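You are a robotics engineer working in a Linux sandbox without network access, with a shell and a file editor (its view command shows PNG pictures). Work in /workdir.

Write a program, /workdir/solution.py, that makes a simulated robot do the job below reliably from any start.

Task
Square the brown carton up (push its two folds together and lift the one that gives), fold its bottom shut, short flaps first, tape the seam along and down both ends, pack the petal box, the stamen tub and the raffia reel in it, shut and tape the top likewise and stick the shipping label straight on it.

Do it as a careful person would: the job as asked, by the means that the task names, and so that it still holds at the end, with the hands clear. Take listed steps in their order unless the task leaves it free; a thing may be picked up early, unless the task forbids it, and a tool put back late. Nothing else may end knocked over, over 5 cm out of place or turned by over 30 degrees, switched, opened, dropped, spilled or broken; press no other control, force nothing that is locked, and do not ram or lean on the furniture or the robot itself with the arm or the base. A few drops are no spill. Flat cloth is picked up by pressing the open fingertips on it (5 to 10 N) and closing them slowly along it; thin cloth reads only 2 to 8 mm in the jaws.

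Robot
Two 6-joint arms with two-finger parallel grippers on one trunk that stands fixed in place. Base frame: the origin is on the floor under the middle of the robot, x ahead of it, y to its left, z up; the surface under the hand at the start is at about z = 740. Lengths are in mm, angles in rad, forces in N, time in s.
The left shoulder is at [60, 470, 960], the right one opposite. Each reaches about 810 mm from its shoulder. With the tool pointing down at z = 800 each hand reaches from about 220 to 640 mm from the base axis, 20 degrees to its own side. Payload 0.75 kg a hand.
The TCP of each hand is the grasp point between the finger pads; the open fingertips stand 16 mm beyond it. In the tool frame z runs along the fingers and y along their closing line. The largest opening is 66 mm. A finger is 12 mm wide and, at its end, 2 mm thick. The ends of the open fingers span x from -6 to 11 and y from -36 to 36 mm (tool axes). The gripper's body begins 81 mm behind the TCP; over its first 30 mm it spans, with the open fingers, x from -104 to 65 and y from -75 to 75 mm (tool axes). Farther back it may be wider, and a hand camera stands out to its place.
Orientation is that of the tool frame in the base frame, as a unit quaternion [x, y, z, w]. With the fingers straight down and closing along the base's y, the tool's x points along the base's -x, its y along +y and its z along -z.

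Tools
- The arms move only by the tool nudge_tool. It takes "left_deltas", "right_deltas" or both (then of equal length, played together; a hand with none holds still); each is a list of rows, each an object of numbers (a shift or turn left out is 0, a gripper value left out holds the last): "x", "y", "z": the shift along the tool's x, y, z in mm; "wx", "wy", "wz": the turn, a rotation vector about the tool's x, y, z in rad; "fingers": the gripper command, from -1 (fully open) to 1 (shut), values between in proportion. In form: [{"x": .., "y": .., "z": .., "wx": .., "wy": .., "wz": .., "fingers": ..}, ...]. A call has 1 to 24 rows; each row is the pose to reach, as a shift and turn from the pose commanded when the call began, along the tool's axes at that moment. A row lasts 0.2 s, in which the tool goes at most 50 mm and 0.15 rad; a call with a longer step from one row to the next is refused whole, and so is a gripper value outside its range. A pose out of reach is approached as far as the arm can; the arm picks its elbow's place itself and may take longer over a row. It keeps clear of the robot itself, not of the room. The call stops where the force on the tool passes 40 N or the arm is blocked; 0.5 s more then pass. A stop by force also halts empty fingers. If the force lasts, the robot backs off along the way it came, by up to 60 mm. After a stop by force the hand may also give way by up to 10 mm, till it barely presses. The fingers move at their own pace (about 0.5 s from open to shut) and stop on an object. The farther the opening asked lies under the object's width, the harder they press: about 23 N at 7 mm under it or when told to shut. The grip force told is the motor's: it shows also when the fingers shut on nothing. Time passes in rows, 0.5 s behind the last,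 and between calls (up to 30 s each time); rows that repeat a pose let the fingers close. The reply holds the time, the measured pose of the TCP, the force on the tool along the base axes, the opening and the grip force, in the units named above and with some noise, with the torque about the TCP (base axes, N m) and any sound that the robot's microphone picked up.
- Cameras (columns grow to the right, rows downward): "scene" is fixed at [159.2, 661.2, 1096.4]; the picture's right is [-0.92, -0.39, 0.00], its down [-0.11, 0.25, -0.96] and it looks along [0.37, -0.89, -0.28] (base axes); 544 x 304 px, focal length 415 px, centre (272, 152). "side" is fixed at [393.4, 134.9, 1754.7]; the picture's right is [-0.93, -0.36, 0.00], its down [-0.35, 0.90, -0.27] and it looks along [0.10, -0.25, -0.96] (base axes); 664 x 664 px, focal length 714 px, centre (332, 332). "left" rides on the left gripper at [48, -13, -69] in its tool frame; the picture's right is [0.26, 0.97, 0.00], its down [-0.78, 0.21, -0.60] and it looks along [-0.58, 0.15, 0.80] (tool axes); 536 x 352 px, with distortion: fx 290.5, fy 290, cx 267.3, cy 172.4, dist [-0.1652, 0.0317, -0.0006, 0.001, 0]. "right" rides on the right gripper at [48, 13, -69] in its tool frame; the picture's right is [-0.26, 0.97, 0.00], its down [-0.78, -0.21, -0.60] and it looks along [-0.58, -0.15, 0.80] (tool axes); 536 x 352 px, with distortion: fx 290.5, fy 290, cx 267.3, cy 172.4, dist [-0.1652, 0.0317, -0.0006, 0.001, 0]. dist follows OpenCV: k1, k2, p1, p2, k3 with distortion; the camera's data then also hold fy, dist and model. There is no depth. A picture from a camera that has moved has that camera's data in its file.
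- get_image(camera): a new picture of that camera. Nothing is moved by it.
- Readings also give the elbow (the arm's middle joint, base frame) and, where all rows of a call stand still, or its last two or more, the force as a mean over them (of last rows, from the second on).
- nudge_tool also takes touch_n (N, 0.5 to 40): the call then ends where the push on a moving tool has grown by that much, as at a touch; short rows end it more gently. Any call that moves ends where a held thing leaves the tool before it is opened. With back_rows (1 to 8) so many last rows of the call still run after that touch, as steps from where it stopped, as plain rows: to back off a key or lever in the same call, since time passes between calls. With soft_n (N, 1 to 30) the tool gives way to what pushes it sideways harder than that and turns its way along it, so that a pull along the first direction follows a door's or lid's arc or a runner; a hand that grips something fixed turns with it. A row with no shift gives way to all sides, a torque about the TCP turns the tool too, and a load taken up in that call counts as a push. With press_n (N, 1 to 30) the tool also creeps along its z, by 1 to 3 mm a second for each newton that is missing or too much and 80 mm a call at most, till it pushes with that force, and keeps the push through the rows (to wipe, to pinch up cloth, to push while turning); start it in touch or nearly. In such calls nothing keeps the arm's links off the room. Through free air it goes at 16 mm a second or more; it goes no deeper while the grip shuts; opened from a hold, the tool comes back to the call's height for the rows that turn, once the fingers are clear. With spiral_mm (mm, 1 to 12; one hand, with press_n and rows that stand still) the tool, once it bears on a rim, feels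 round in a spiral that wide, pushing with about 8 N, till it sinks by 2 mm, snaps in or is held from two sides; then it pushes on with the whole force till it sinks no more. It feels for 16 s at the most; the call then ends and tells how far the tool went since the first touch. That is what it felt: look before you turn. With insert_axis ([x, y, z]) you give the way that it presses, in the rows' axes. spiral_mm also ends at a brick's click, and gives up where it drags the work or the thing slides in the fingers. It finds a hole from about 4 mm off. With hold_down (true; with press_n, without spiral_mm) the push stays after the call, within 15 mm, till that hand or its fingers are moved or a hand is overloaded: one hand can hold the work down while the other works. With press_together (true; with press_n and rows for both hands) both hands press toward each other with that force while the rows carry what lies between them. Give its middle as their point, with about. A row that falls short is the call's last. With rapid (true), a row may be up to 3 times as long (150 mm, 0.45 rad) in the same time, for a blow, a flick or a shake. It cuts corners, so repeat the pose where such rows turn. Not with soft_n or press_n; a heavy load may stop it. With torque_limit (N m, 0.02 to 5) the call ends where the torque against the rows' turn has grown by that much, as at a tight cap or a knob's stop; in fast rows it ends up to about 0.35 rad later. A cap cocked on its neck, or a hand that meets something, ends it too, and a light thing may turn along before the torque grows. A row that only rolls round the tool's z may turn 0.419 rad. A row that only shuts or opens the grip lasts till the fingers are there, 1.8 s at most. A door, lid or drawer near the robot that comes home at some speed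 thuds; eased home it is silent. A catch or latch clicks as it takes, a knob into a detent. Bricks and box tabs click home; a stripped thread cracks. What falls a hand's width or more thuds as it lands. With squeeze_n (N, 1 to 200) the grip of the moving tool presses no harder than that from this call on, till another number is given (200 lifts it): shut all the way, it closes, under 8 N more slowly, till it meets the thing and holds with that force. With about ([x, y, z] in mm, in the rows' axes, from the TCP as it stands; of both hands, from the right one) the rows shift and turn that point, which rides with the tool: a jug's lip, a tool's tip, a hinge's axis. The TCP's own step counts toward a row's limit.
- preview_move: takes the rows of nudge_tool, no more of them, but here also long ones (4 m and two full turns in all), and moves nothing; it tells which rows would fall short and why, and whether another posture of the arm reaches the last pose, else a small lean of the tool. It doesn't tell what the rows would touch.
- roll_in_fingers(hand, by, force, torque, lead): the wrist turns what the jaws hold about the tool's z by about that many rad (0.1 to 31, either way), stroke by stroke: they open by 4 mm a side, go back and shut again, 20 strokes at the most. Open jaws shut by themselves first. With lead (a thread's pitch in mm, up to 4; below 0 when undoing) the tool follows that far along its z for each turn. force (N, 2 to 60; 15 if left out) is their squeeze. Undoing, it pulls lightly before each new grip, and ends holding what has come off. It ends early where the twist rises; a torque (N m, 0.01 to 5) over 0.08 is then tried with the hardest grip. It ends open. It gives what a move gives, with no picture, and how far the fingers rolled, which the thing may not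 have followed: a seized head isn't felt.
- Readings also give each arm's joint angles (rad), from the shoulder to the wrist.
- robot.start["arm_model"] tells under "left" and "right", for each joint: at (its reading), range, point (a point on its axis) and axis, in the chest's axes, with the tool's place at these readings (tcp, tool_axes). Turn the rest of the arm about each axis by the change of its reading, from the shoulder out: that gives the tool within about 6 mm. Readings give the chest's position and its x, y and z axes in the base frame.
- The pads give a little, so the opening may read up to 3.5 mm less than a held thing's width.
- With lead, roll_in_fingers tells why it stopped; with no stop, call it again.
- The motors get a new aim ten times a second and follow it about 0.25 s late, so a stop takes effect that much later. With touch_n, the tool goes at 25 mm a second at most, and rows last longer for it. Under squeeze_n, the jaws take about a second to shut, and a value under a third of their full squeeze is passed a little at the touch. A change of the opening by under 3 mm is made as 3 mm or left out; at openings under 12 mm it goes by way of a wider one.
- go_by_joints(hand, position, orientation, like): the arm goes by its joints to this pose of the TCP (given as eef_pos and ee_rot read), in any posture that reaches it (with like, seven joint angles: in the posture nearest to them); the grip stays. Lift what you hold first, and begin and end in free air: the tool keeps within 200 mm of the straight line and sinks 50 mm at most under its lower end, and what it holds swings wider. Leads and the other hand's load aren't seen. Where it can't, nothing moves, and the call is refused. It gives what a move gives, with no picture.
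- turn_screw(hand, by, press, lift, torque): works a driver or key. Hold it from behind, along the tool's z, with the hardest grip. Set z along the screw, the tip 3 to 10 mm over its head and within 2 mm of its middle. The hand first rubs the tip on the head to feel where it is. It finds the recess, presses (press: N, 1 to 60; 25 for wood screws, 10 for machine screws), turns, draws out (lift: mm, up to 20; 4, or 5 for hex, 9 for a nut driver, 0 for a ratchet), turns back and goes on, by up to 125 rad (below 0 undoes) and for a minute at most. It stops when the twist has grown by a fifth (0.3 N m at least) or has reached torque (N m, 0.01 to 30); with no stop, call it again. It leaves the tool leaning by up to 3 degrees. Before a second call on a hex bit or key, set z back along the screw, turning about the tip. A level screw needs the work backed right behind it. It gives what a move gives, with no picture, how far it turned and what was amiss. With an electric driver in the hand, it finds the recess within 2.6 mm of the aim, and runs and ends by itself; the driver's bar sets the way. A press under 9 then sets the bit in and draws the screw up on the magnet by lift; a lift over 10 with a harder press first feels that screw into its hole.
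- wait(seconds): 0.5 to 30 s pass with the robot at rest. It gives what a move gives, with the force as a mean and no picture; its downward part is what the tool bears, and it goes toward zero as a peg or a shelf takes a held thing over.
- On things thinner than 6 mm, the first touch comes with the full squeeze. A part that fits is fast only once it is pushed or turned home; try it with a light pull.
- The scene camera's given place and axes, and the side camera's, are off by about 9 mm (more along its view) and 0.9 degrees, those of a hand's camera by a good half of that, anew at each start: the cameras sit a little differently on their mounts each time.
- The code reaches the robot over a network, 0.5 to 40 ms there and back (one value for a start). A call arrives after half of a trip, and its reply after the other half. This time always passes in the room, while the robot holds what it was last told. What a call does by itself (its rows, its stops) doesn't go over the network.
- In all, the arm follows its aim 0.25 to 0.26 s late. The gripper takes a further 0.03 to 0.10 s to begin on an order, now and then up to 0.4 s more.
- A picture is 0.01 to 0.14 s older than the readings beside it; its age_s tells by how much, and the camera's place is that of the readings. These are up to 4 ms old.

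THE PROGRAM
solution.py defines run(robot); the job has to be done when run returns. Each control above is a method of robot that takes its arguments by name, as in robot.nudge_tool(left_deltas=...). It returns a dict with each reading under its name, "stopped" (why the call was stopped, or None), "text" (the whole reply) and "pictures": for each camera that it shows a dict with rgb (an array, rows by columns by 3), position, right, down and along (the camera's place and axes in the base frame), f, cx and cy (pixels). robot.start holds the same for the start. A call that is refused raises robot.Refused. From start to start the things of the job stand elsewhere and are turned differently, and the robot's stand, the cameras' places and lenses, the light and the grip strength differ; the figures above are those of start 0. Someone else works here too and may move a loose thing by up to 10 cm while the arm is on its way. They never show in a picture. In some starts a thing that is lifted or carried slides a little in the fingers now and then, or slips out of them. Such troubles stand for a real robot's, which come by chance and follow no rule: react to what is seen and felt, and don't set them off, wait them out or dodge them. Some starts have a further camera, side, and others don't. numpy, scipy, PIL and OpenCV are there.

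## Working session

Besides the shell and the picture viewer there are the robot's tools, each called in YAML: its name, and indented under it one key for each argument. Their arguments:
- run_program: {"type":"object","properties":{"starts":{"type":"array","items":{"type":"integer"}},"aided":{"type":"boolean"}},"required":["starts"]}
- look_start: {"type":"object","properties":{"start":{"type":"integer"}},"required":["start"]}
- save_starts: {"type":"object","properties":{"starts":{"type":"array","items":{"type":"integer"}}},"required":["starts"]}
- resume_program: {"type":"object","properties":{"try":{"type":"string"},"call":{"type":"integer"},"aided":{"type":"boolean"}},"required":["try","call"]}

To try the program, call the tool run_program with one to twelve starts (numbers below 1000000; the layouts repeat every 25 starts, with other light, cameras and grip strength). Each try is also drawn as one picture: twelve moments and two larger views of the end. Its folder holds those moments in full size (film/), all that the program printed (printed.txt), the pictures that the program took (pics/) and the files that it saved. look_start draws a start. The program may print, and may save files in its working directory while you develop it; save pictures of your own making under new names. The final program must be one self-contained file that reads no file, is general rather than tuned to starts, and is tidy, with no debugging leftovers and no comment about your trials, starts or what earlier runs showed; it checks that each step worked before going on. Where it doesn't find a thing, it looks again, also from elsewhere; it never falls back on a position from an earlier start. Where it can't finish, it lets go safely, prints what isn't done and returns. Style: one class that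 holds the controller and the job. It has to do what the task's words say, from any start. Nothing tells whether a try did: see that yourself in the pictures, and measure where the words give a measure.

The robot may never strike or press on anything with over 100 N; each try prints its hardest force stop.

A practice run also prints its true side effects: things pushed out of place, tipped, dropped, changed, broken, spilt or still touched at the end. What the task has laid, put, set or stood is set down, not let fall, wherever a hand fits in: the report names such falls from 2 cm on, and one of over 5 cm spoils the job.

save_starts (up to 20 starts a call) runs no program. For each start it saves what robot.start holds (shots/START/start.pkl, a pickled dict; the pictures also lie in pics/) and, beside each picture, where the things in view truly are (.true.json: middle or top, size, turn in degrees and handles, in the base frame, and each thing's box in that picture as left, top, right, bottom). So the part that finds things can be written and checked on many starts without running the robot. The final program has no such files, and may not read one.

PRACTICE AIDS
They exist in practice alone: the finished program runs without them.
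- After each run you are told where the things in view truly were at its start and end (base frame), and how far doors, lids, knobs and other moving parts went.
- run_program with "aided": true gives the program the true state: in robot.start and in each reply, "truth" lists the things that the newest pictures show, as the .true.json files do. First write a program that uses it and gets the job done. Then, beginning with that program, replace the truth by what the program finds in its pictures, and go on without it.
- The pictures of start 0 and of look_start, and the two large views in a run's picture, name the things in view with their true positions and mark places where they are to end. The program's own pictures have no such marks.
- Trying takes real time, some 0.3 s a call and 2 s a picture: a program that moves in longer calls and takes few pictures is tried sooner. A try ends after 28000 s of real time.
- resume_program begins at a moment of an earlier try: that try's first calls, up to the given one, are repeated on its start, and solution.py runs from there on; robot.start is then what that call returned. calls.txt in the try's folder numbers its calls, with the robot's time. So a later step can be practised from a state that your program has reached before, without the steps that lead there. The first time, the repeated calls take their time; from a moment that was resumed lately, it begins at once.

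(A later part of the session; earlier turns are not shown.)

```bash
cd /workdir; ls; ls dev dev/job; wc -l dev/job/*.py dev/*.py
```

```text
dev
pics
runs
shots
solution.py
start0
tmp
dev:
b.sh
clear.py
e1.py
e10.py
e11.py
e12.py
e13.py
e14.py
e15.py
e16.py
e17.py
e18.py
e19.py
e2.py
e20.py
e21.py
e22.py
e23.py
e24.py
e25.py
e26.py
e27.py
e28.py
e29.py
e3.py
e30.py
e31.py
e32.py
e4.py
e5.py
e6.py
e7.py
e8.py
e9.py
f1.py
f2.py
f3.py
f4.py
f5.py
h.py
job
lib.py
mk.sh
mock.py
off.py
v.py
wrap.py
z.py

dev/job:
a_geom.py
b_core.py
c_square.py
d_stand.py
e_close.py
   259 dev/job/a_geom.py
   374 dev/job/b_core.py
    65 dev/job/c_square.py
    56 dev/job/d_stand.py
    99 dev/job/e_close.py
    38 dev/clear.py
    15 dev/e1.py
    17 dev/e10.py
    34 dev/e11.py
    20 dev/e12.py
    16 dev/e13.py
    15 dev/e14.py
    13 dev/e15.py
    12 dev/e16.py
    13 dev/e17.py
    22 dev/e18.py
    18 dev/e19.py
    20 dev/e2.py
    23 dev/e20.py
     9 dev/e21.py
    21 dev/e22.py
    16 dev/e23.py
    24 dev/e24.py
    13 dev/e25.py
    14 dev/e26.py
    15 dev/e27.py
    17 dev/e28.py
     6 dev/e29.py
    22 dev/e3.py
    17 dev/e30.py
    23 dev/e31.py
     9 dev/e32.py
    14 dev/e4.py
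    13 dev/e5.py
    17 dev/e6.py
    15 dev/e7.py
    33 dev/e8.py
    18 dev/e9.py
     4 dev/f1.py
     3 dev/f2.py
    22 dev/f3.py
     4 dev/f4.py
     4 dev/f5.py
    11 dev/h.py
   198 dev/lib.py
    33 dev/mock.py
    24 dev/off.py
    16 dev/v.py
    56 dev/wrap.py
    12 dev/z.py
  1832 total
```

```bash
cd /workdir; cat dev/job/a_geom.py dev/job/b_core.py
```

```text
"""Squares a flat carton, shuts and tapes its bottom, packs it, shuts and tapes its top and labels it."""
import itertools

import cv2
import numpy as np
from scipy.spatial.transform import Rotation

HANDS = ('left', 'right')
OPEN, SHUT = -1.0, 1.0
TABLE = 740.0


# ---------------------------------------------------------------- geometry (mm, degrees)

def vec(*values):
    return np.array(values, float)


def unit(v):
    return np.asarray(v, float) / np.linalg.norm(v)


def sin(degrees):
    return np.sin(np.radians(degrees))


def cos(degrees):
    return np.cos(np.radians(degrees))


def wrap(degrees, period=360.0):
    return (degrees + period / 2) % period - period / 2


def heading(v):
    return np.degrees(np.arctan2(v[1], v[0]))


def rx(a):
    c, s = cos(a), sin(a)
    return np.array([[1, 0, 0], [0, c, -s], [0, s, c]])


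def ry(a):
    c, s = cos(a), sin(a)
    return np.array([[c, 0, s], [0, 1, 0], [-s, 0, c]])


def rz(a):
    c, s = cos(a), sin(a)
    return np.array([[c, -s, 0], [s, c, 0], [0, 0, 1]])


def rotvec(R):
    return Rotation.from_matrix(R).as_rotvec()


def rotmat(w):
    return Rotation.from_rotvec(w).as_matrix()


def frame(z, x):
    """The frame with this z axis whose x axis is nearest to x."""
    z = unit(z)
    x = unit(np.asarray(x, float) - z * np.dot(x, z))
    return np.column_stack([x, np.cross(z, x), z])


UP = vec(0, 0, 1)
DOWN = frame(-UP, [-1, 0, 0])


def by_tip(place, R, side=0.0):
    """The pose that has the fingers' end, `side` mm along their closing line, at a place."""
    return place - R @ vec(0, side, 16), R


def tool(azimuth, tilt, roll=0.0):
    """Fingers leaning from straight down toward an azimuth, camera underneath, then rolled."""
    return rz(azimuth) @ ry(-tilt) @ DOWN @ rz(roll)


def jaws(opening):
    """The gripper command for an opening."""
    return 1 - opening / 33


# ---------------------------------------------------------------- the arms (joint angles in rad)

SHOULDER = {'left': vec(60, 470, 960), 'right': vec(60, -470, 960)}
MIRROR = {'left': -1.0, 'right': 1.0}
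UPPER_ARM, FOREARM, HAND_LENGTH = vec(59.55, 0, 300), 300.0, 199.7
LOWEST = vec(-3.054, -1.815, 0.035, -3.054, -1.8326, -3.054)
HIGHEST = vec(3.054, 1.2217, 3.1067, 3.054, 2.199, 3.054)
FRICTION_BAND = vec(4, 16, 8, 2, 3, 1.5) * 1e-3
STIFFNESS = vec(165, 320, 350, 90, 170, 15) * 1e3
SAG_PER_TORQUE = vec(0, 3.6, 1.9, 15, 13, 0) * 1e-6
FLANGE = ry(90)
CAMERA_PLACE = {'left': vec(48, -13, -69), 'right': vec(48, 13, -69)}
CAMERA_AXES = {'left': frame([-0.5767, 0.1545, 0.8022], [0.2588, 0.9659, 0]),
               'right': frame([-0.5767, -0.1545, 0.8022], [-0.2588, 0.9659, 0])}


def chain(hand, q):
    """The TCP, the tool's axes, and a point and the direction of each joint's axis."""
    m, a = MIRROR[hand], np.degrees(q)
    waist = rz(m * a[0])
    upper = waist @ ry(a[1])
    fore = upper @ ry(a[2] - 90)
    rolled = fore @ rx(m * a[3])
    R = rolled @ ry(a[4]) @ rx(m * a[5]) @ FLANGE
    shoulder = SHOULDER[hand]
    elbow = shoulder + upper @ UPPER_ARM
    wrist = elbow + FOREARM * fore[:, 0]
    points = np.array([shoulder, shoulder, elbow, wrist, wrist, wrist])
    axes = np.array([m * UP, waist[:, 1], waist[:, 1], m * fore[:, 0], rolled[:, 1], m * R[:, 2]])
    return wrist + HAND_LENGTH * R[:, 2], R, points, axes


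def forward(hand, q):
    return chain(hand, q)[:2]


def inverse(hand, p, R, near):
    """The joint angles for a pose in the wrist posture nearest to `near`; None if the arm is too short."""
    m, d = MIRROR[hand], p - HAND_LENGTH * R[:, 2] - SHOULDER[hand]
    reach, upper = np.linalg.norm(d), np.linalg.norm(UPPER_ARM)
    if not 50 < reach < upper + FOREARM:
        return None
    waist, rise = np.arctan2(d[1], d[0]), np.arctan2(d[2], np.hypot(d[0], d[1]))
    at_shoulder = np.arccos((upper ** 2 + reach ** 2 - FOREARM ** 2) / (2 * upper * reach))
    at_wrist = np.arccos((FOREARM ** 2 + reach ** 2 - upper ** 2) / (2 * FOREARM * reach))
    shoulder = np.pi / 2 - rise - at_shoulder - np.arctan2(UPPER_ARM[0], UPPER_ARM[2])
    pitch = at_wrist - rise
    M = (rz(np.degrees(waist)) @ ry(np.degrees(pitch))).T @ R @ FLANGE.T
    postures = [vec(m * waist, shoulder, pitch + np.pi / 2 - shoulder, m * np.arctan2(s * M[1, 0], -s * M[2, 0]),
                    s * np.arccos(np.clip(M[0, 0], -1, 1)), m * np.arctan2(s * M[0, 1], s * M[0, 2])) for s in (1, -1)]
    return min(postures, key=lambda q: np.abs(q - near).sum())


def droop(hand, q, push):
    """How far the soft joints rest from their command under the arm's weight while the TCP exerts `push`."""
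    p, R, points, axes = chain(hand, q)
    shoulder, elbow, wrist = points[1:4]
    weights = [(7.8, (shoulder + elbow) / 2, 2), (7.4, (elbow + wrist) / 2, 3), (7.8, wrist + 90 * R[:, 2], 6)]
    own = sum((np.cross(at - points, -weight * UP) * axes).sum(1) * (np.arange(6) < joints)
              for weight, at, joints in weights)
    return own * SAG_PER_TORQUE - (np.cross(p - points, push) * axes).sum(1) / STIFFNESS


# ---------------------------------------------------------------- the things, as lists of convex solids

LENGTH, WIDTH, CARD = 240.0, 170.0, 3.7
FLAP, SLOT = 86.0, 3.3
HINGE = (50.7, 47.0)
SIDE, END = (WIDTH + CARD) / 2, (LENGTH + CARD) / 2
CUBE = np.array([[x, y, z] for x in (-.5, .5) for y in (-.5, .5) for z in (-.5, .5)])


def carton_plates(corner, flaps):
    """The carton's plates about its middle: long walls along x, the tube along z, `corner` degrees between the walls.

    `flaps` holds how far the flaps are folded in, at the +z end and then the -z end, for the sides -y, +x, +y, -x.
    """
    long, short = vec(LENGTH, 0, 0), WIDTH * vec(cos(corner), sin(corner), 0)
    plates = []
    for side, (edge, middle) in enumerate([(long, -short / 2), (short, long / 2), (-long, short / 2), (-short, -long / 2)]):
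        along = unit(edge)
        out, hinge = vec(along[1], -along[0], 0), HINGE[side % 2]
        middle = middle + out * CARD / 2
        plates.append(middle + CUBE @ np.array([edge, CARD * out, 2 * hinge * UP]))
        for end, angle in ((1, flaps[side]), (-1, flaps[4 + side])):
            way, normal = end * cos(angle) * UP - sin(angle) * out, end * sin(angle) * UP + cos(angle) * out
            plates.append(middle + end * hinge * UP + FLAP / 2 * way
                          + CUBE @ np.array([edge - 2 * SLOT * along, CARD * normal, FLAP * way]))
    return np.array(plates)


def lying_pose(x, y, yaw, corner):
    """The middle and axes of the tube lying on a long wall, given that wall's middle; +z is the carton's bottom."""
    axes = rz(yaw) @ np.array([[0, 0, -1], [-1, 0, 0], [0, 1, 0]])
    return vec(x, y, TABLE + CARD) + axes @ vec(cos(corner), sin(corner), 0) * WIDTH / 2, axes


def lying_solids(lying):
    middle, axes = lying_pose(*lying)
    return middle + carton_plates(lying[3], np.zeros(8)) @ axes.T


# ---------------------------------------------------------------- pictures

FOCAL, CANVAS, BLOOM = 290.0, (620, 400), 0.6
CENTRE = vec(*CANVAS) / 2
FINGERS = ([(0, 108), (222, 102), (228, 140), (100, 400), (0, 400)], [(388, 158), (425, 152), (620, 255), (620, 400), (420, 400)])


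def project(camera, points):
    place, axes = camera
    local = (points - place) @ axes
    return CENTRE + FOCAL * local[..., :2] / np.maximum(local[..., 2:], 15.0)


def unproject(camera, pixels, height):
    """Where the rays through these pixels meet a level plane."""
    place, axes = camera
    pixels = np.asarray(pixels, float)
    rays = np.concatenate([(pixels - CENTRE) / FOCAL, np.ones_like(pixels[..., :1])], -1) @ axes.T
    return place + rays * (height - place[2]) / np.minimum(rays[..., 2:], -1e-3)


def sample(image, pixels):
    grid = pixels.astype(np.float32).reshape(len(pixels), -1, 2)
    return cv2.remap(image, grid[..., 0], grid[..., 1], cv2.INTER_LINEAR).reshape(pixels.shape[:-1])


def silhouette(camera, solids, shrink=4):
    cover = np.zeros((CANVAS[1] // shrink, CANVAS[0] // shrink), np.uint8)
    for pixels in np.round(project(camera, solids) * 16 / shrink).astype(np.int32):
        cv2.fillConvexPoly(cover, cv2.convexHull(pixels), 1, shift=4)
    return cover > 0


def outline(camera, solids, spacing=7.0):
    """Points on the solids' joint outline: two vertex numbers, the share between them, and the outward normal."""
    corners = project(camera, solids).astype(np.float32)
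    cover, marks = np.zeros(CANVAS[::-1], np.uint8), []
    for k, pixels in enumerate(corners):
        hull = cv2.convexHull(pixels, returnPoints=False)[:, 0]
        cv2.fillConvexPoly(cover, np.round(pixels[hull] * 16).astype(np.int32), 1, shift=4)
        for i, j in zip(hull, np.roll(hull, -1)):
            step = pixels[j] - pixels[i]
            count = min(int(np.hypot(*step) / spacing + 0.6), 80)
            if count:
                normal = vec(step[1], -step[0]) / np.hypot(*step)
                marks += [(k * len(pixels) + i, k * len(pixels) + j, (n + 0.5) / count, *normal) for n in range(count)]
    marks = np.array(marks).reshape(-1, 5)
    if not len(marks):
        return marks
    beyond = locate(camera, solids, marks) + 2.0 * marks[:, 3:]
    return marks[sample(cover.astype(np.float32), beyond[:, None])[:, 0] < 0.5]


def locate(camera, solids, marks):
    vertices, share = solids.reshape(-1, 3), marks[:, 2:3]
    return project(camera, (1 - share) * vertices[marks[:, 0].astype(int)] + share * vertices[marks[:, 1].astype(int)])


def find_edges(inside, clear, pixels, normals, reach):
    """How far along each normal the nearest step out of `inside` lies; nan where there is none in clear view."""
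    steps = np.arange(-reach - 4, reach + 5)
    line = pixels[:, None] + steps[:, None] * normals[:, None]
    level, usable = sample(inside, line), sample(clear, line) > 0.99
    n = 2 * reach + 1
    before, after = level[:, 4:n + 4], level[:, 5:n + 5]
    found = ((before >= 0.5) & (after < 0.5) & (level[:, 2:n + 2] > 0.6) & (level[:, 7:n + 7] < 0.4)
             & usable[:, 2:n + 2] & usable[:, 5:n + 5] & usable[:, 8:n + 8])
    offsets = np.where(found, steps[4:n + 4] + (before - 0.5) / np.maximum(before - after, 1e-3) - BLOOM, np.inf)
    nearest = offsets[np.arange(len(pixels)), np.abs(offsets).argmin(1)]
    return np.where(np.isfinite(nearest), nearest, np.nan)


# ---------------------------------------------------------------- the controller and the job

# Joint offsets, shoulder shift, camera shift and camera turn: how far each may be off.
ERROR_SPREAD = np.r_[vec(25, 10, 10, 60, 50, 50) * 1e-3, [10.0] * 3, [5.0] * 3, [0.009] * 3]
# Camera places and spins that show those errors best.
SURVEY = {'right': [(420, -210, 1060, 10), (210, -160, 1060, 20), (230, -210, 1100, -80), (500, -500, 1050, -110),
                    (270, -420, 1040, -100), (260, -480, 1020, 90), (350, -30, 1050, -170), (530, -160, 1060, 180)],
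          'left': [(220, -20, 1030, -30), (350, -70, 1060, 170), (500, 180, 1030, -110), (220, 60, 1020, 20),
                   (210, 60, 1090, 50), (470, 30, 1050, 60), (540, 140, 1080, 150), (250, 190, 1270, 120)]}
PARK = {'left': vec(300, 330, 1110), 'right': vec(300, -540, 1110)}
USUAL = vec(0, 0, 1, 0, 1, 0)
SEAM = -20.0
LONG_FLAP = {'right': 4, 'left': 6}
BOX_VIEWS = {'left': [vec(-150, 190, 360), vec(10, 320, 270)], 'right': [vec(-140, -130, 370), vec(30, -300, 280)]}


class CartonPacker:
    """Holds the arms' controller, the vision and the steps of the job."""

    def __init__(self, robot):
        self.robot = robot
        self.reading = dict(robot.start)
        self.error = {hand: np.zeros(15) for hand in HANDS}
        self.slack = {hand: np.zeros(6) for hand in HANDS}
        self.push = {hand: np.zeros(3) for hand in HANDS}
        self.grip = {hand: OPEN for hand in HANDS}
        self.table_tone = {hand: vec(-0.07, 0.0) for hand in HANDS}
        self.joints, self.aim, self.command, self.pinch = {}, {}, {}, {}
        self.anchor(*HANDS)

    # ------------------------------------------------------------ moving

    def call(self, name, **arguments):
        reply = getattr(self.robot, name)(**arguments)
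        self.reading.update(reply)
        return reply

    def read_joints(self, hand):
        return np.delete(np.asarray(self.reading[hand + '_joint angles'], float), 2)

    def place_of(self, hand, q):
        p, R = forward(hand, q)
        return p + self.error[hand][6:9], R

    def pose(self, hand):
        """Where the tool truly is."""
        return self.place_of(hand, self.read_joints(hand) + self.error[hand][:6])

    def force(self, hand):
        return np.asarray(self.reading[hand + '_wrist_force'], float)

    def opening(self, hand):
        return self.reading[hand + '_gripper_width']

    def solve(self, hand, p, R, near=None, margin=0.01):
        """The true joint angles for a pose; None if it is out of reach."""
        q = inverse(hand, p - self.error[hand][6:9], R, self.joints[hand] if near is None else near)
        if q is not None:
            read = q - self.error[hand][:6]
            if (read > LOWEST + margin).all() and (read < HIGHEST - margin).all():
                return q
        return None

    def ease(self, hand, poses, near):
        """How far (rad) a way through poses keeps from the joints' limits, a straight wrist and the robot's own body."""
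        least, q = np.inf, near
        for (p0, R0, *_), (p1, R1, *_) in zip(poses, poses[1:] or poses):
            for share in np.linspace(0, 1, 6):
                p, R = p0 + share * (p1 - p0), R0 @ rotmat(share * rotvec(R0.T @ R1))
                before, q = q, self.solve(hand, p, R, q)
                if q is None or (least < np.inf and np.abs(q - before).max() > 1.5):
                    return -1.0
                wrist = p - HAND_LENGTH * R[:, 2]
                least = min(least, (q - LOWEST).min(), (HIGHEST - q).min(), abs(q[4]), q[2] - 0.35,
                            max(wrist[0] - 50, abs(wrist[1]) - 100) / 150)
        return least

    def easiest(self, hand, ways, enough=0.4):
        """The first of several ways that the arm follows with ease, else the best, and the posture to begin it in."""
        best = (0.0, None, None)
        for way in ways:
            for near in (USUAL, USUAL * vec(1, 1, 1, 1, -1, 1) + vec(0, 0, 0, 1, 0, -1), USUAL * vec(1, 1, 1, 1, -1, 1) - vec(0, 0, 0, 1, 0, -1)):
                ease = min(self.ease(hand, way, near), enough)
                if ease > best[0]:
                    best = ease, way, self.solve(hand, *way[0][:2], near)
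                if ease == enough:
                    return best[1:]
        if best[1] is None:
            raise RuntimeError(f'a place is out of the {hand} arm\'s reach')
        return best[1:]

    def order(self, hand, q, slack):
        """The joint command under which the arm comes to rest at the true angles q."""
        asked = q - self.error[hand][:6] + FRICTION_BAND * slack - droop(hand, q, self.push[hand])
        return np.clip(asked, LOWEST + 0.003, HIGHEST - 0.003)
< truncated lines 357-377 >
...oal, count):
        """The states of one arm, row by row, on its way to a waypoint: joint angles, or (place, axes, grip)."""
        (p0, R0), q0 = state['aim'], state['joints']
        for k in range(1, count + 1):
            if isinstance(goal, np.ndarray):
                q, grip = q0 + (goal - q0) * k / count, state['grip']
                aim = self.place_of(hand, q)
            else:
                p, R, grip = goal
                aim = p0 + (p - p0) * k / count, R0 @ rotmat(rotvec(R0.T @ R) * k / count)
                q = self.solve(hand, *aim, state['joints'])
                if q is None:
                    raise RuntimeError(f'a place is out of the {hand} arm\'s reach')
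            slack = np.clip(state['slack'] + (q - state['joints']) / 0.004, -1, 1)
            state = dict(aim=aim, joints=q, slack=slack, grip=grip, command=forward(hand, self.order(hand, q, slack)))
            yield state

    def rows(self, ways, step, turn):
        """Cuts the hands' waypoints, which they pass together, into rows that the robot accepts."""
        rows = [{hand: {key: getattr(self, key)[hand] for key in ('aim', 'joints', 'slack', 'grip', 'command')} for hand in ways}]
        for index in range(max(map(len, ways.values()))):
            goals, count = {}, 1.0
            for hand, way in ways.items():
                state, goal = rows[-1][hand], way[index] if index < len(way) else ()
                if isinstance(goal, np.ndarray):
                    count = max(count, np.abs(goal - state['joints']).max() / 0.08 * 35 / step)
                else:
                    kept = (*state['aim'], state['grip'])
                    goal = [old if new is None else new for new, old in zip((*goal, None, None, None), kept)]
                    count = max(count, np.linalg.norm(goal[0] - kept[0]) / step,
                                np.degrees(np.linalg.norm(rotvec(kept[1].T @ goal[1]))) / turn)
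                goals[hand] = goal
            count = int(np.ceil(count - 1e-9))
            for states in zip(*[self.stations(hand, rows[-1][hand], goals[hand], count) for hand in ways]):
                last, jumps = rows[-1], {}
                for hand, state in zip(ways, states):
                    (p0, R0), (p1, R1) = last[hand]['command'], state['command']
                    jumps[hand] = p0, R0, p1 - p0, rotvec(R0.T @ R1)
                parts = 1 + int(max(max(np.linalg.norm(d) / 49, np.linalg.norm(w) / 0.148) for _, _, d, w in jumps.values()))
                rows += [{hand: {**state, 'command': (p + d * k / parts, R @ rotmat(w * k / parts))}
                          for (hand, (p, R, d, w)), state in zip(jumps.items(), states)} for k in range(1, parts + 1)]
        return rows[1:]

    def move(self, left=None, right=None, step=35.0, turn=7.0, **options):
        """Moves one or both hands through waypoints; tells whether they got through without a stop."""
        ways = {hand: way if isinstance(way, list) else [way] for hand, way in zip(HANDS, (left, right)) if way is not None}
        rows = self.rows(ways, step, turn)
        for first in range(0, len(rows), 24):
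            part, deltas = rows[first:first + 24], {}
            for hand in ways:
                p0, R0 = self.command[hand]
                deltas[hand + '_deltas'] = [
                    dict(zip(('x', 'y', 'z', 'wx', 'wy', 'wz', 'fingers'), map(float, (
                        *(row[hand]['command'][0] - p0) @ R0, *rotvec(R0.T @ row[hand]['command'][1]), row[hand]['grip']))))
                    for row in part]
            reply = self.call('nudge_tool', **deltas, **options)
            for hand in ways:
                for key, value in part[-1][hand].items():
                    getattr(self, key)[hand] = value
            if reply['stopped'] or 'out of reach' in reply['text']:
                for hand in ways:
                    self.slack[hand] = np.zeros(6)
                self.anchor(*ways)
                return False
        return True

    def set_grip(self, hand, grip):
        if grip != self.grip[hand]:
            self.move(**{hand: [(None, None, grip)] * 3})

    def settle(self, within, **goals):
        """Moves through free air and makes up for what the soft joints fall short by."""
        self.move(**goals, step=10)
        for _ in range(4):
            self.anchor(*goals)
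            if all(np.linalg.norm(self.aim[hand][0] - goal[0]) < within for hand, goal in goals.items()):
                return
            self.move(**goals, step=10)

    def back_off(self, hand, distance, grip=None, rise=0.0):
        """Lets go and draws the hand back along its fingers, then up."""
        self.push[hand] = np.zeros(3)
        p, R = self.aim[hand]
        p = p - distance * R[:, 2]
        self.move(**{hand: [(None, None, grip)] * (0 if grip is None else 3) + [(p, R), (p + rise * UP, R)]}, step=20)
        self.anchor(hand)

    # ------------------------------------------------------------ seeing

    def view(self, hand):
        """A picture of a hand's camera, freed of distortion, as brightness and two colour ratios."""
        picture = self.call('get_image', camera=hand)['pictures'][hand]
        lens = np.array([[picture['f'], 0, picture['cx']], [0, picture['fy'], picture['cy']], [0, 0, 1]])
        ideal = np.array([[FOCAL, 0, CENTRE[0]], [0, FOCAL, CENTRE[1]], [0, 0, 1]])
        grid = cv2.initUndistortRectifyMap(lens, np.asarray(picture['dist']), None, ideal, CANVAS, cv2.CV_32FC1)
        rgb = cv2.remap(cv2.GaussianBlur(picture['rgb'].astype(np.float32), (0, 0), 0.7), *grid, cv2.INTER_LINEAR)
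        free = np.ones(CANVAS[::-1], np.float32)
        for wedge in FINGERS:
            cv2.fillPoly(free, [np.array(wedge, np.int32)], 0)
        free = free[:, ::int(-MIRROR[hand])] * (cv2.remap(np.ones(picture['rgb'].shape[:2], np.float32), *grid, cv2.INTER_LINEAR) > 0.99)
        light, logs = rgb.mean(2), np.log(rgb + 4)
        q = self.read_joints(hand)
        p, R = forward(hand, q)
        axes = np.column_stack([picture['right'], picture['down'], picture['along']])
        return dict(hand=hand, joints=q, mount=((picture['position'] - p) @ R, R.T @ axes), light=light,
                    tone=logs[..., ::2] - logs[..., 1:2], free=free, clear=free * (light > 30))

    def camera(self, view, error=None):
        """The true place and axes of the camera that took a view."""
        error = self.error[view['hand']] if error is None else error
        p, R = forward(view['hand'], view['joints'] + error[:6])
        return p + error[6:9] + R @ (view['mount'][0] + error[9:12]), R @ view['mount'][1] @ rotmat(error[12:15])

    def aim_camera(self, hand, place, target, spin):
        """The tool pose that has the camera at a place with the target in the gap between the fingers."""
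        R = frame(target - place, [-sin(spin), cos(spin), 0]) @ rx(-10) @ CAMERA_AXES[hand].T
        return place - R @ CAMERA_PLACE[hand], R

    def look_from(self, hand, place, target):
        """Takes a view from a place, with the hand spun as little as its reach allows."""
        for spin in sorted(range(-90, 91, 15), key=abs):
            pose = self.aim_camera(hand, place, target, heading(place - SHOULDER[hand]) + spin)
            if self.solve(hand, *pose, USUAL, 0.1) is not None:
                break
        self.set_grip(hand, OPEN)
        self.travel(hand, *pose)
        self.call('wait', seconds=0.5)
        return self.view(hand)

    def learn_table_tone(self, views):
        """Takes the table's colour as the reference for a camera, which cancels its colour cast."""
        hand, tones = views[0]['hand'], []
        pixels = np.mgrid[:CANVAS[0]:4, :CANVAS[1]:4].T
        for view in views:
            x, y, _ = np.moveaxis(unproject(self.camera(view), pixels, TABLE), -1, 0)
            tone, light = view['tone'][::4, ::4], view['light'][::4, ::4]
            tones.append(tone[(view['free'][::4, ::4] > 0) & (light > 45) & (light < 140) & (x > 380) & (x < 680)
                              & (y > -650) & (y < 400) & (np.abs(tone - (-0.07, 0)).max(2) < 0.18)])
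        self.table_tone[hand] = np.median(np.concatenate(tones), 0)

    def shows(self, view, colour):
        """Per pixel, from 0 to 1, how much it has the colour of a thing."""
        red, blue = np.moveaxis(view['tone'] - self.table_tone[view['hand']], -1, 0)
        if colour == 'card':
            share = np.minimum((red - blue) / 0.66, -blue / 0.3)
        return np.clip(share, 0, 1).astype(np.float32)

    def fit(self, views, colour, scene, guess, spread, reaches):
        """Fits the outline of a model to the views; `scene(x)` gives its solids and the cameras.

        Returns the parameters, their uncertainty, and how many outline points lie on an edge and how many don't.
        """
        guess, spread, size = np.asarray(guess, float), np.asarray(spread, float), len(guess)
        maps, x = [self.shows(view, colour) for view in views], np.zeros(size)
        for reach in reaches:
            solids, cameras = scene(guess + x * spread)
            sights, misses, in_view = [], [], 0
            for view, camera, inside in zip(views, cameras, maps):
                marks = outline(camera, solids)
                if len(marks):
                    pixels = locate(camera, solids, marks)
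                    offsets = find_edges(inside, view['clear'], pixels, marks[:, 3:], reach)
                    in_view += np.sum(sample(view['clear'], (pixels + 4 * marks[:, 3:])[:, None]) > 0.99)
                    marks = marks[np.isfinite(offsets)]
                    misses += list(offsets[np.isfinite(offsets)])
                sights.append(marks)

            def across(at):
                solids, cameras = scene(guess + at * spread)
                return np.concatenate([(locate(camera, solids, marks) * marks[:, 3:]).sum(1) for camera, marks in zip(cameras, sights)])

            here, misses, change = across(x), np.array(misses), np.zeros(size)
            slope = np.column_stack([(across(x + 0.01 * e) - here) / 0.01 for e in np.eye(size)])
            for scale in (0.6, 0.4, 0.3, 0.2, 0.2):
                weight = 0.5 / (1 + ((misses - slope @ change) / max(scale * reach, 0.8)) ** 2) ** 2 / max(reach / 6, 1)
                normal = slope.T * weight @ slope + np.eye(size)
                change = np.linalg.solve(normal, slope.T * weight @ misses - x)
            x = x + change
        hits = int(np.sum(np.abs(misses - slope @ change) < 2.5))
        return guess + x * spread, np.sqrt(np.diag(np.linalg.inv(normal))) * spread, hits, max(in_view - hits, 0)

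    def measure(self, views, colour, model, guess, spread):
        """Slides and turns a model till it covers the colour best, then fits its outline; None if it doesn't match."""
        cameras = [self.camera(view) for view in views]
        evidence = [((2 * self.shows(view, colour) - 1) * view['clear'])[::4, ::4] for view in views]

        def cover(x):
            solids = model(x)
            return sum(seen[silhouette(camera, solids)].sum() for seen, camera in zip(evidence, cameras))

        x, strides = np.asarray(guess, float), np.diag(spread)[:3]
        for scale in (1.5, 0.7, 0.3):
            for _ in range(8):
                x, before = max([x, *(x + scale * strides), *(x - scale * strides)], key=cover), x
                if x is before:
                    break
        x, doubt, hits, misses = self.fit(views, colour, lambda at: (model(at), cameras), x, spread, (25, 18, 12, 8, 5, 4))
        log('  seen', colour, x, doubt, hits, misses)
        return x if hits > 0.6 * misses and hits > 15 else None

    def plan_view(self, views, colour, height, cell=5.0):
        """The views laid onto a level plane: a grid of places, and the colour's share there (nan where unseen)."""
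        grid = np.stack([*np.meshgrid(np.arange(150, 800, cell), np.arange(-750, 600, cell), indexing='ij')], -1)
        points = np.concatenate([grid, np.full_like(grid[..., :1], height)], -1)
        total, count = 0, 0
        for view in views:
            pixels = project(self.camera(view), points)
            seen = sample(view['clear'], pixels) > 0.99
            total, count = total + seen * sample(self.shows(view, colour), pixels), count + seen
        return grid, np.where(count > 0, total / np.maximum(count, 1), np.nan)

    def spot_flat_carton(self, views):
        """The rough place and turn of the flat carton: the card-coloured oblong with table all round it."""
        grid, share = self.plan_view(views, 'card', TABLE + 10)
        evidence, best = np.nan_to_num(2 * share - 1).astype(np.float32), (-np.inf,)
        local = (np.mgrid[:121, :121].transpose(1, 2, 0) - 60) * 5.0
        for yaw in range(-45, 46, 5):
            beyond = (np.abs(local @ rz(yaw)[:2, :2]) - (HINGE[0] + FLAP, (LENGTH + WIDTH) / 2)).max(2)
            score = cv2.filter2D(evidence, -1, ((beyond < 0) - 1.0 * (beyond > 0) * (beyond < 35)).astype(np.float32),
                                 borderType=cv2.BORDER_CONSTANT)
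            score[grid[..., 0] < 330] = -np.inf
            if score.max() > best[0]:
                best = score.max(), grid.reshape(-1, 2)[score.argmax()], yaw
        return np.r_[best[1] + rz(best[2])[:2, 1] * WIDTH / 2, best[2]]

    def calibrate(self):
        """Finds the flat carton and, from many views of it, each arm's joint offsets and camera mount."""
        self.travel('left', PARK['left'], DOWN)
        views = []
        for place in (vec(250, -150, 1200), vec(250, -350, 1200)):
            self.travel('right', *self.aim_camera('right', place, vec(480, place[1], TABLE), 0))
            views.append(self.view('right'))
        self.learn_table_tone(views)
        rough = self.spot_flat_carton(views)
        middle, _ = lying_pose(*rough, 2)
        for hand, stations in SURVEY.items():
            for *place, spin in stations:
                pose = self.aim_camera(hand, vec(*place), middle, spin)
                if self.solve(hand, *pose, USUAL, 0.05) is not None:
                    self.travel(hand, *pose)
                    self.call('wait', seconds=0.5)
                    views.append(self.view(hand))
            self.travel(hand, PARK[hand], DOWN)
            self.learn_table_tone([view for view in views if view['hand'] == hand])
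        return self.learn_errors(views, rough)

    def learn_errors(self, views, rough):
        def scene(x):
            errors = dict(zip(HANDS, (x[:15], x[15:30])))
            return lying_solids((*x[30:], 2)), [self.camera(view, errors[view['hand']]) for view in views]

        x, doubt, hits, misses = self.fit(views, 'card', scene, np.r_[np.zeros(30), rough], np.r_[ERROR_SPREAD, ERROR_SPREAD, 50, 50, 10],
                                          (50, 50, 35, 25, 16, 10, 6, 4, 3, 3))
        self.error = dict(zip(HANDS, (x[:15], x[15:30])))
        self.anchor(*HANDS)
        self.lying = np.r_[x[30:], 2.0]
        return x, doubt, hits, misses
```

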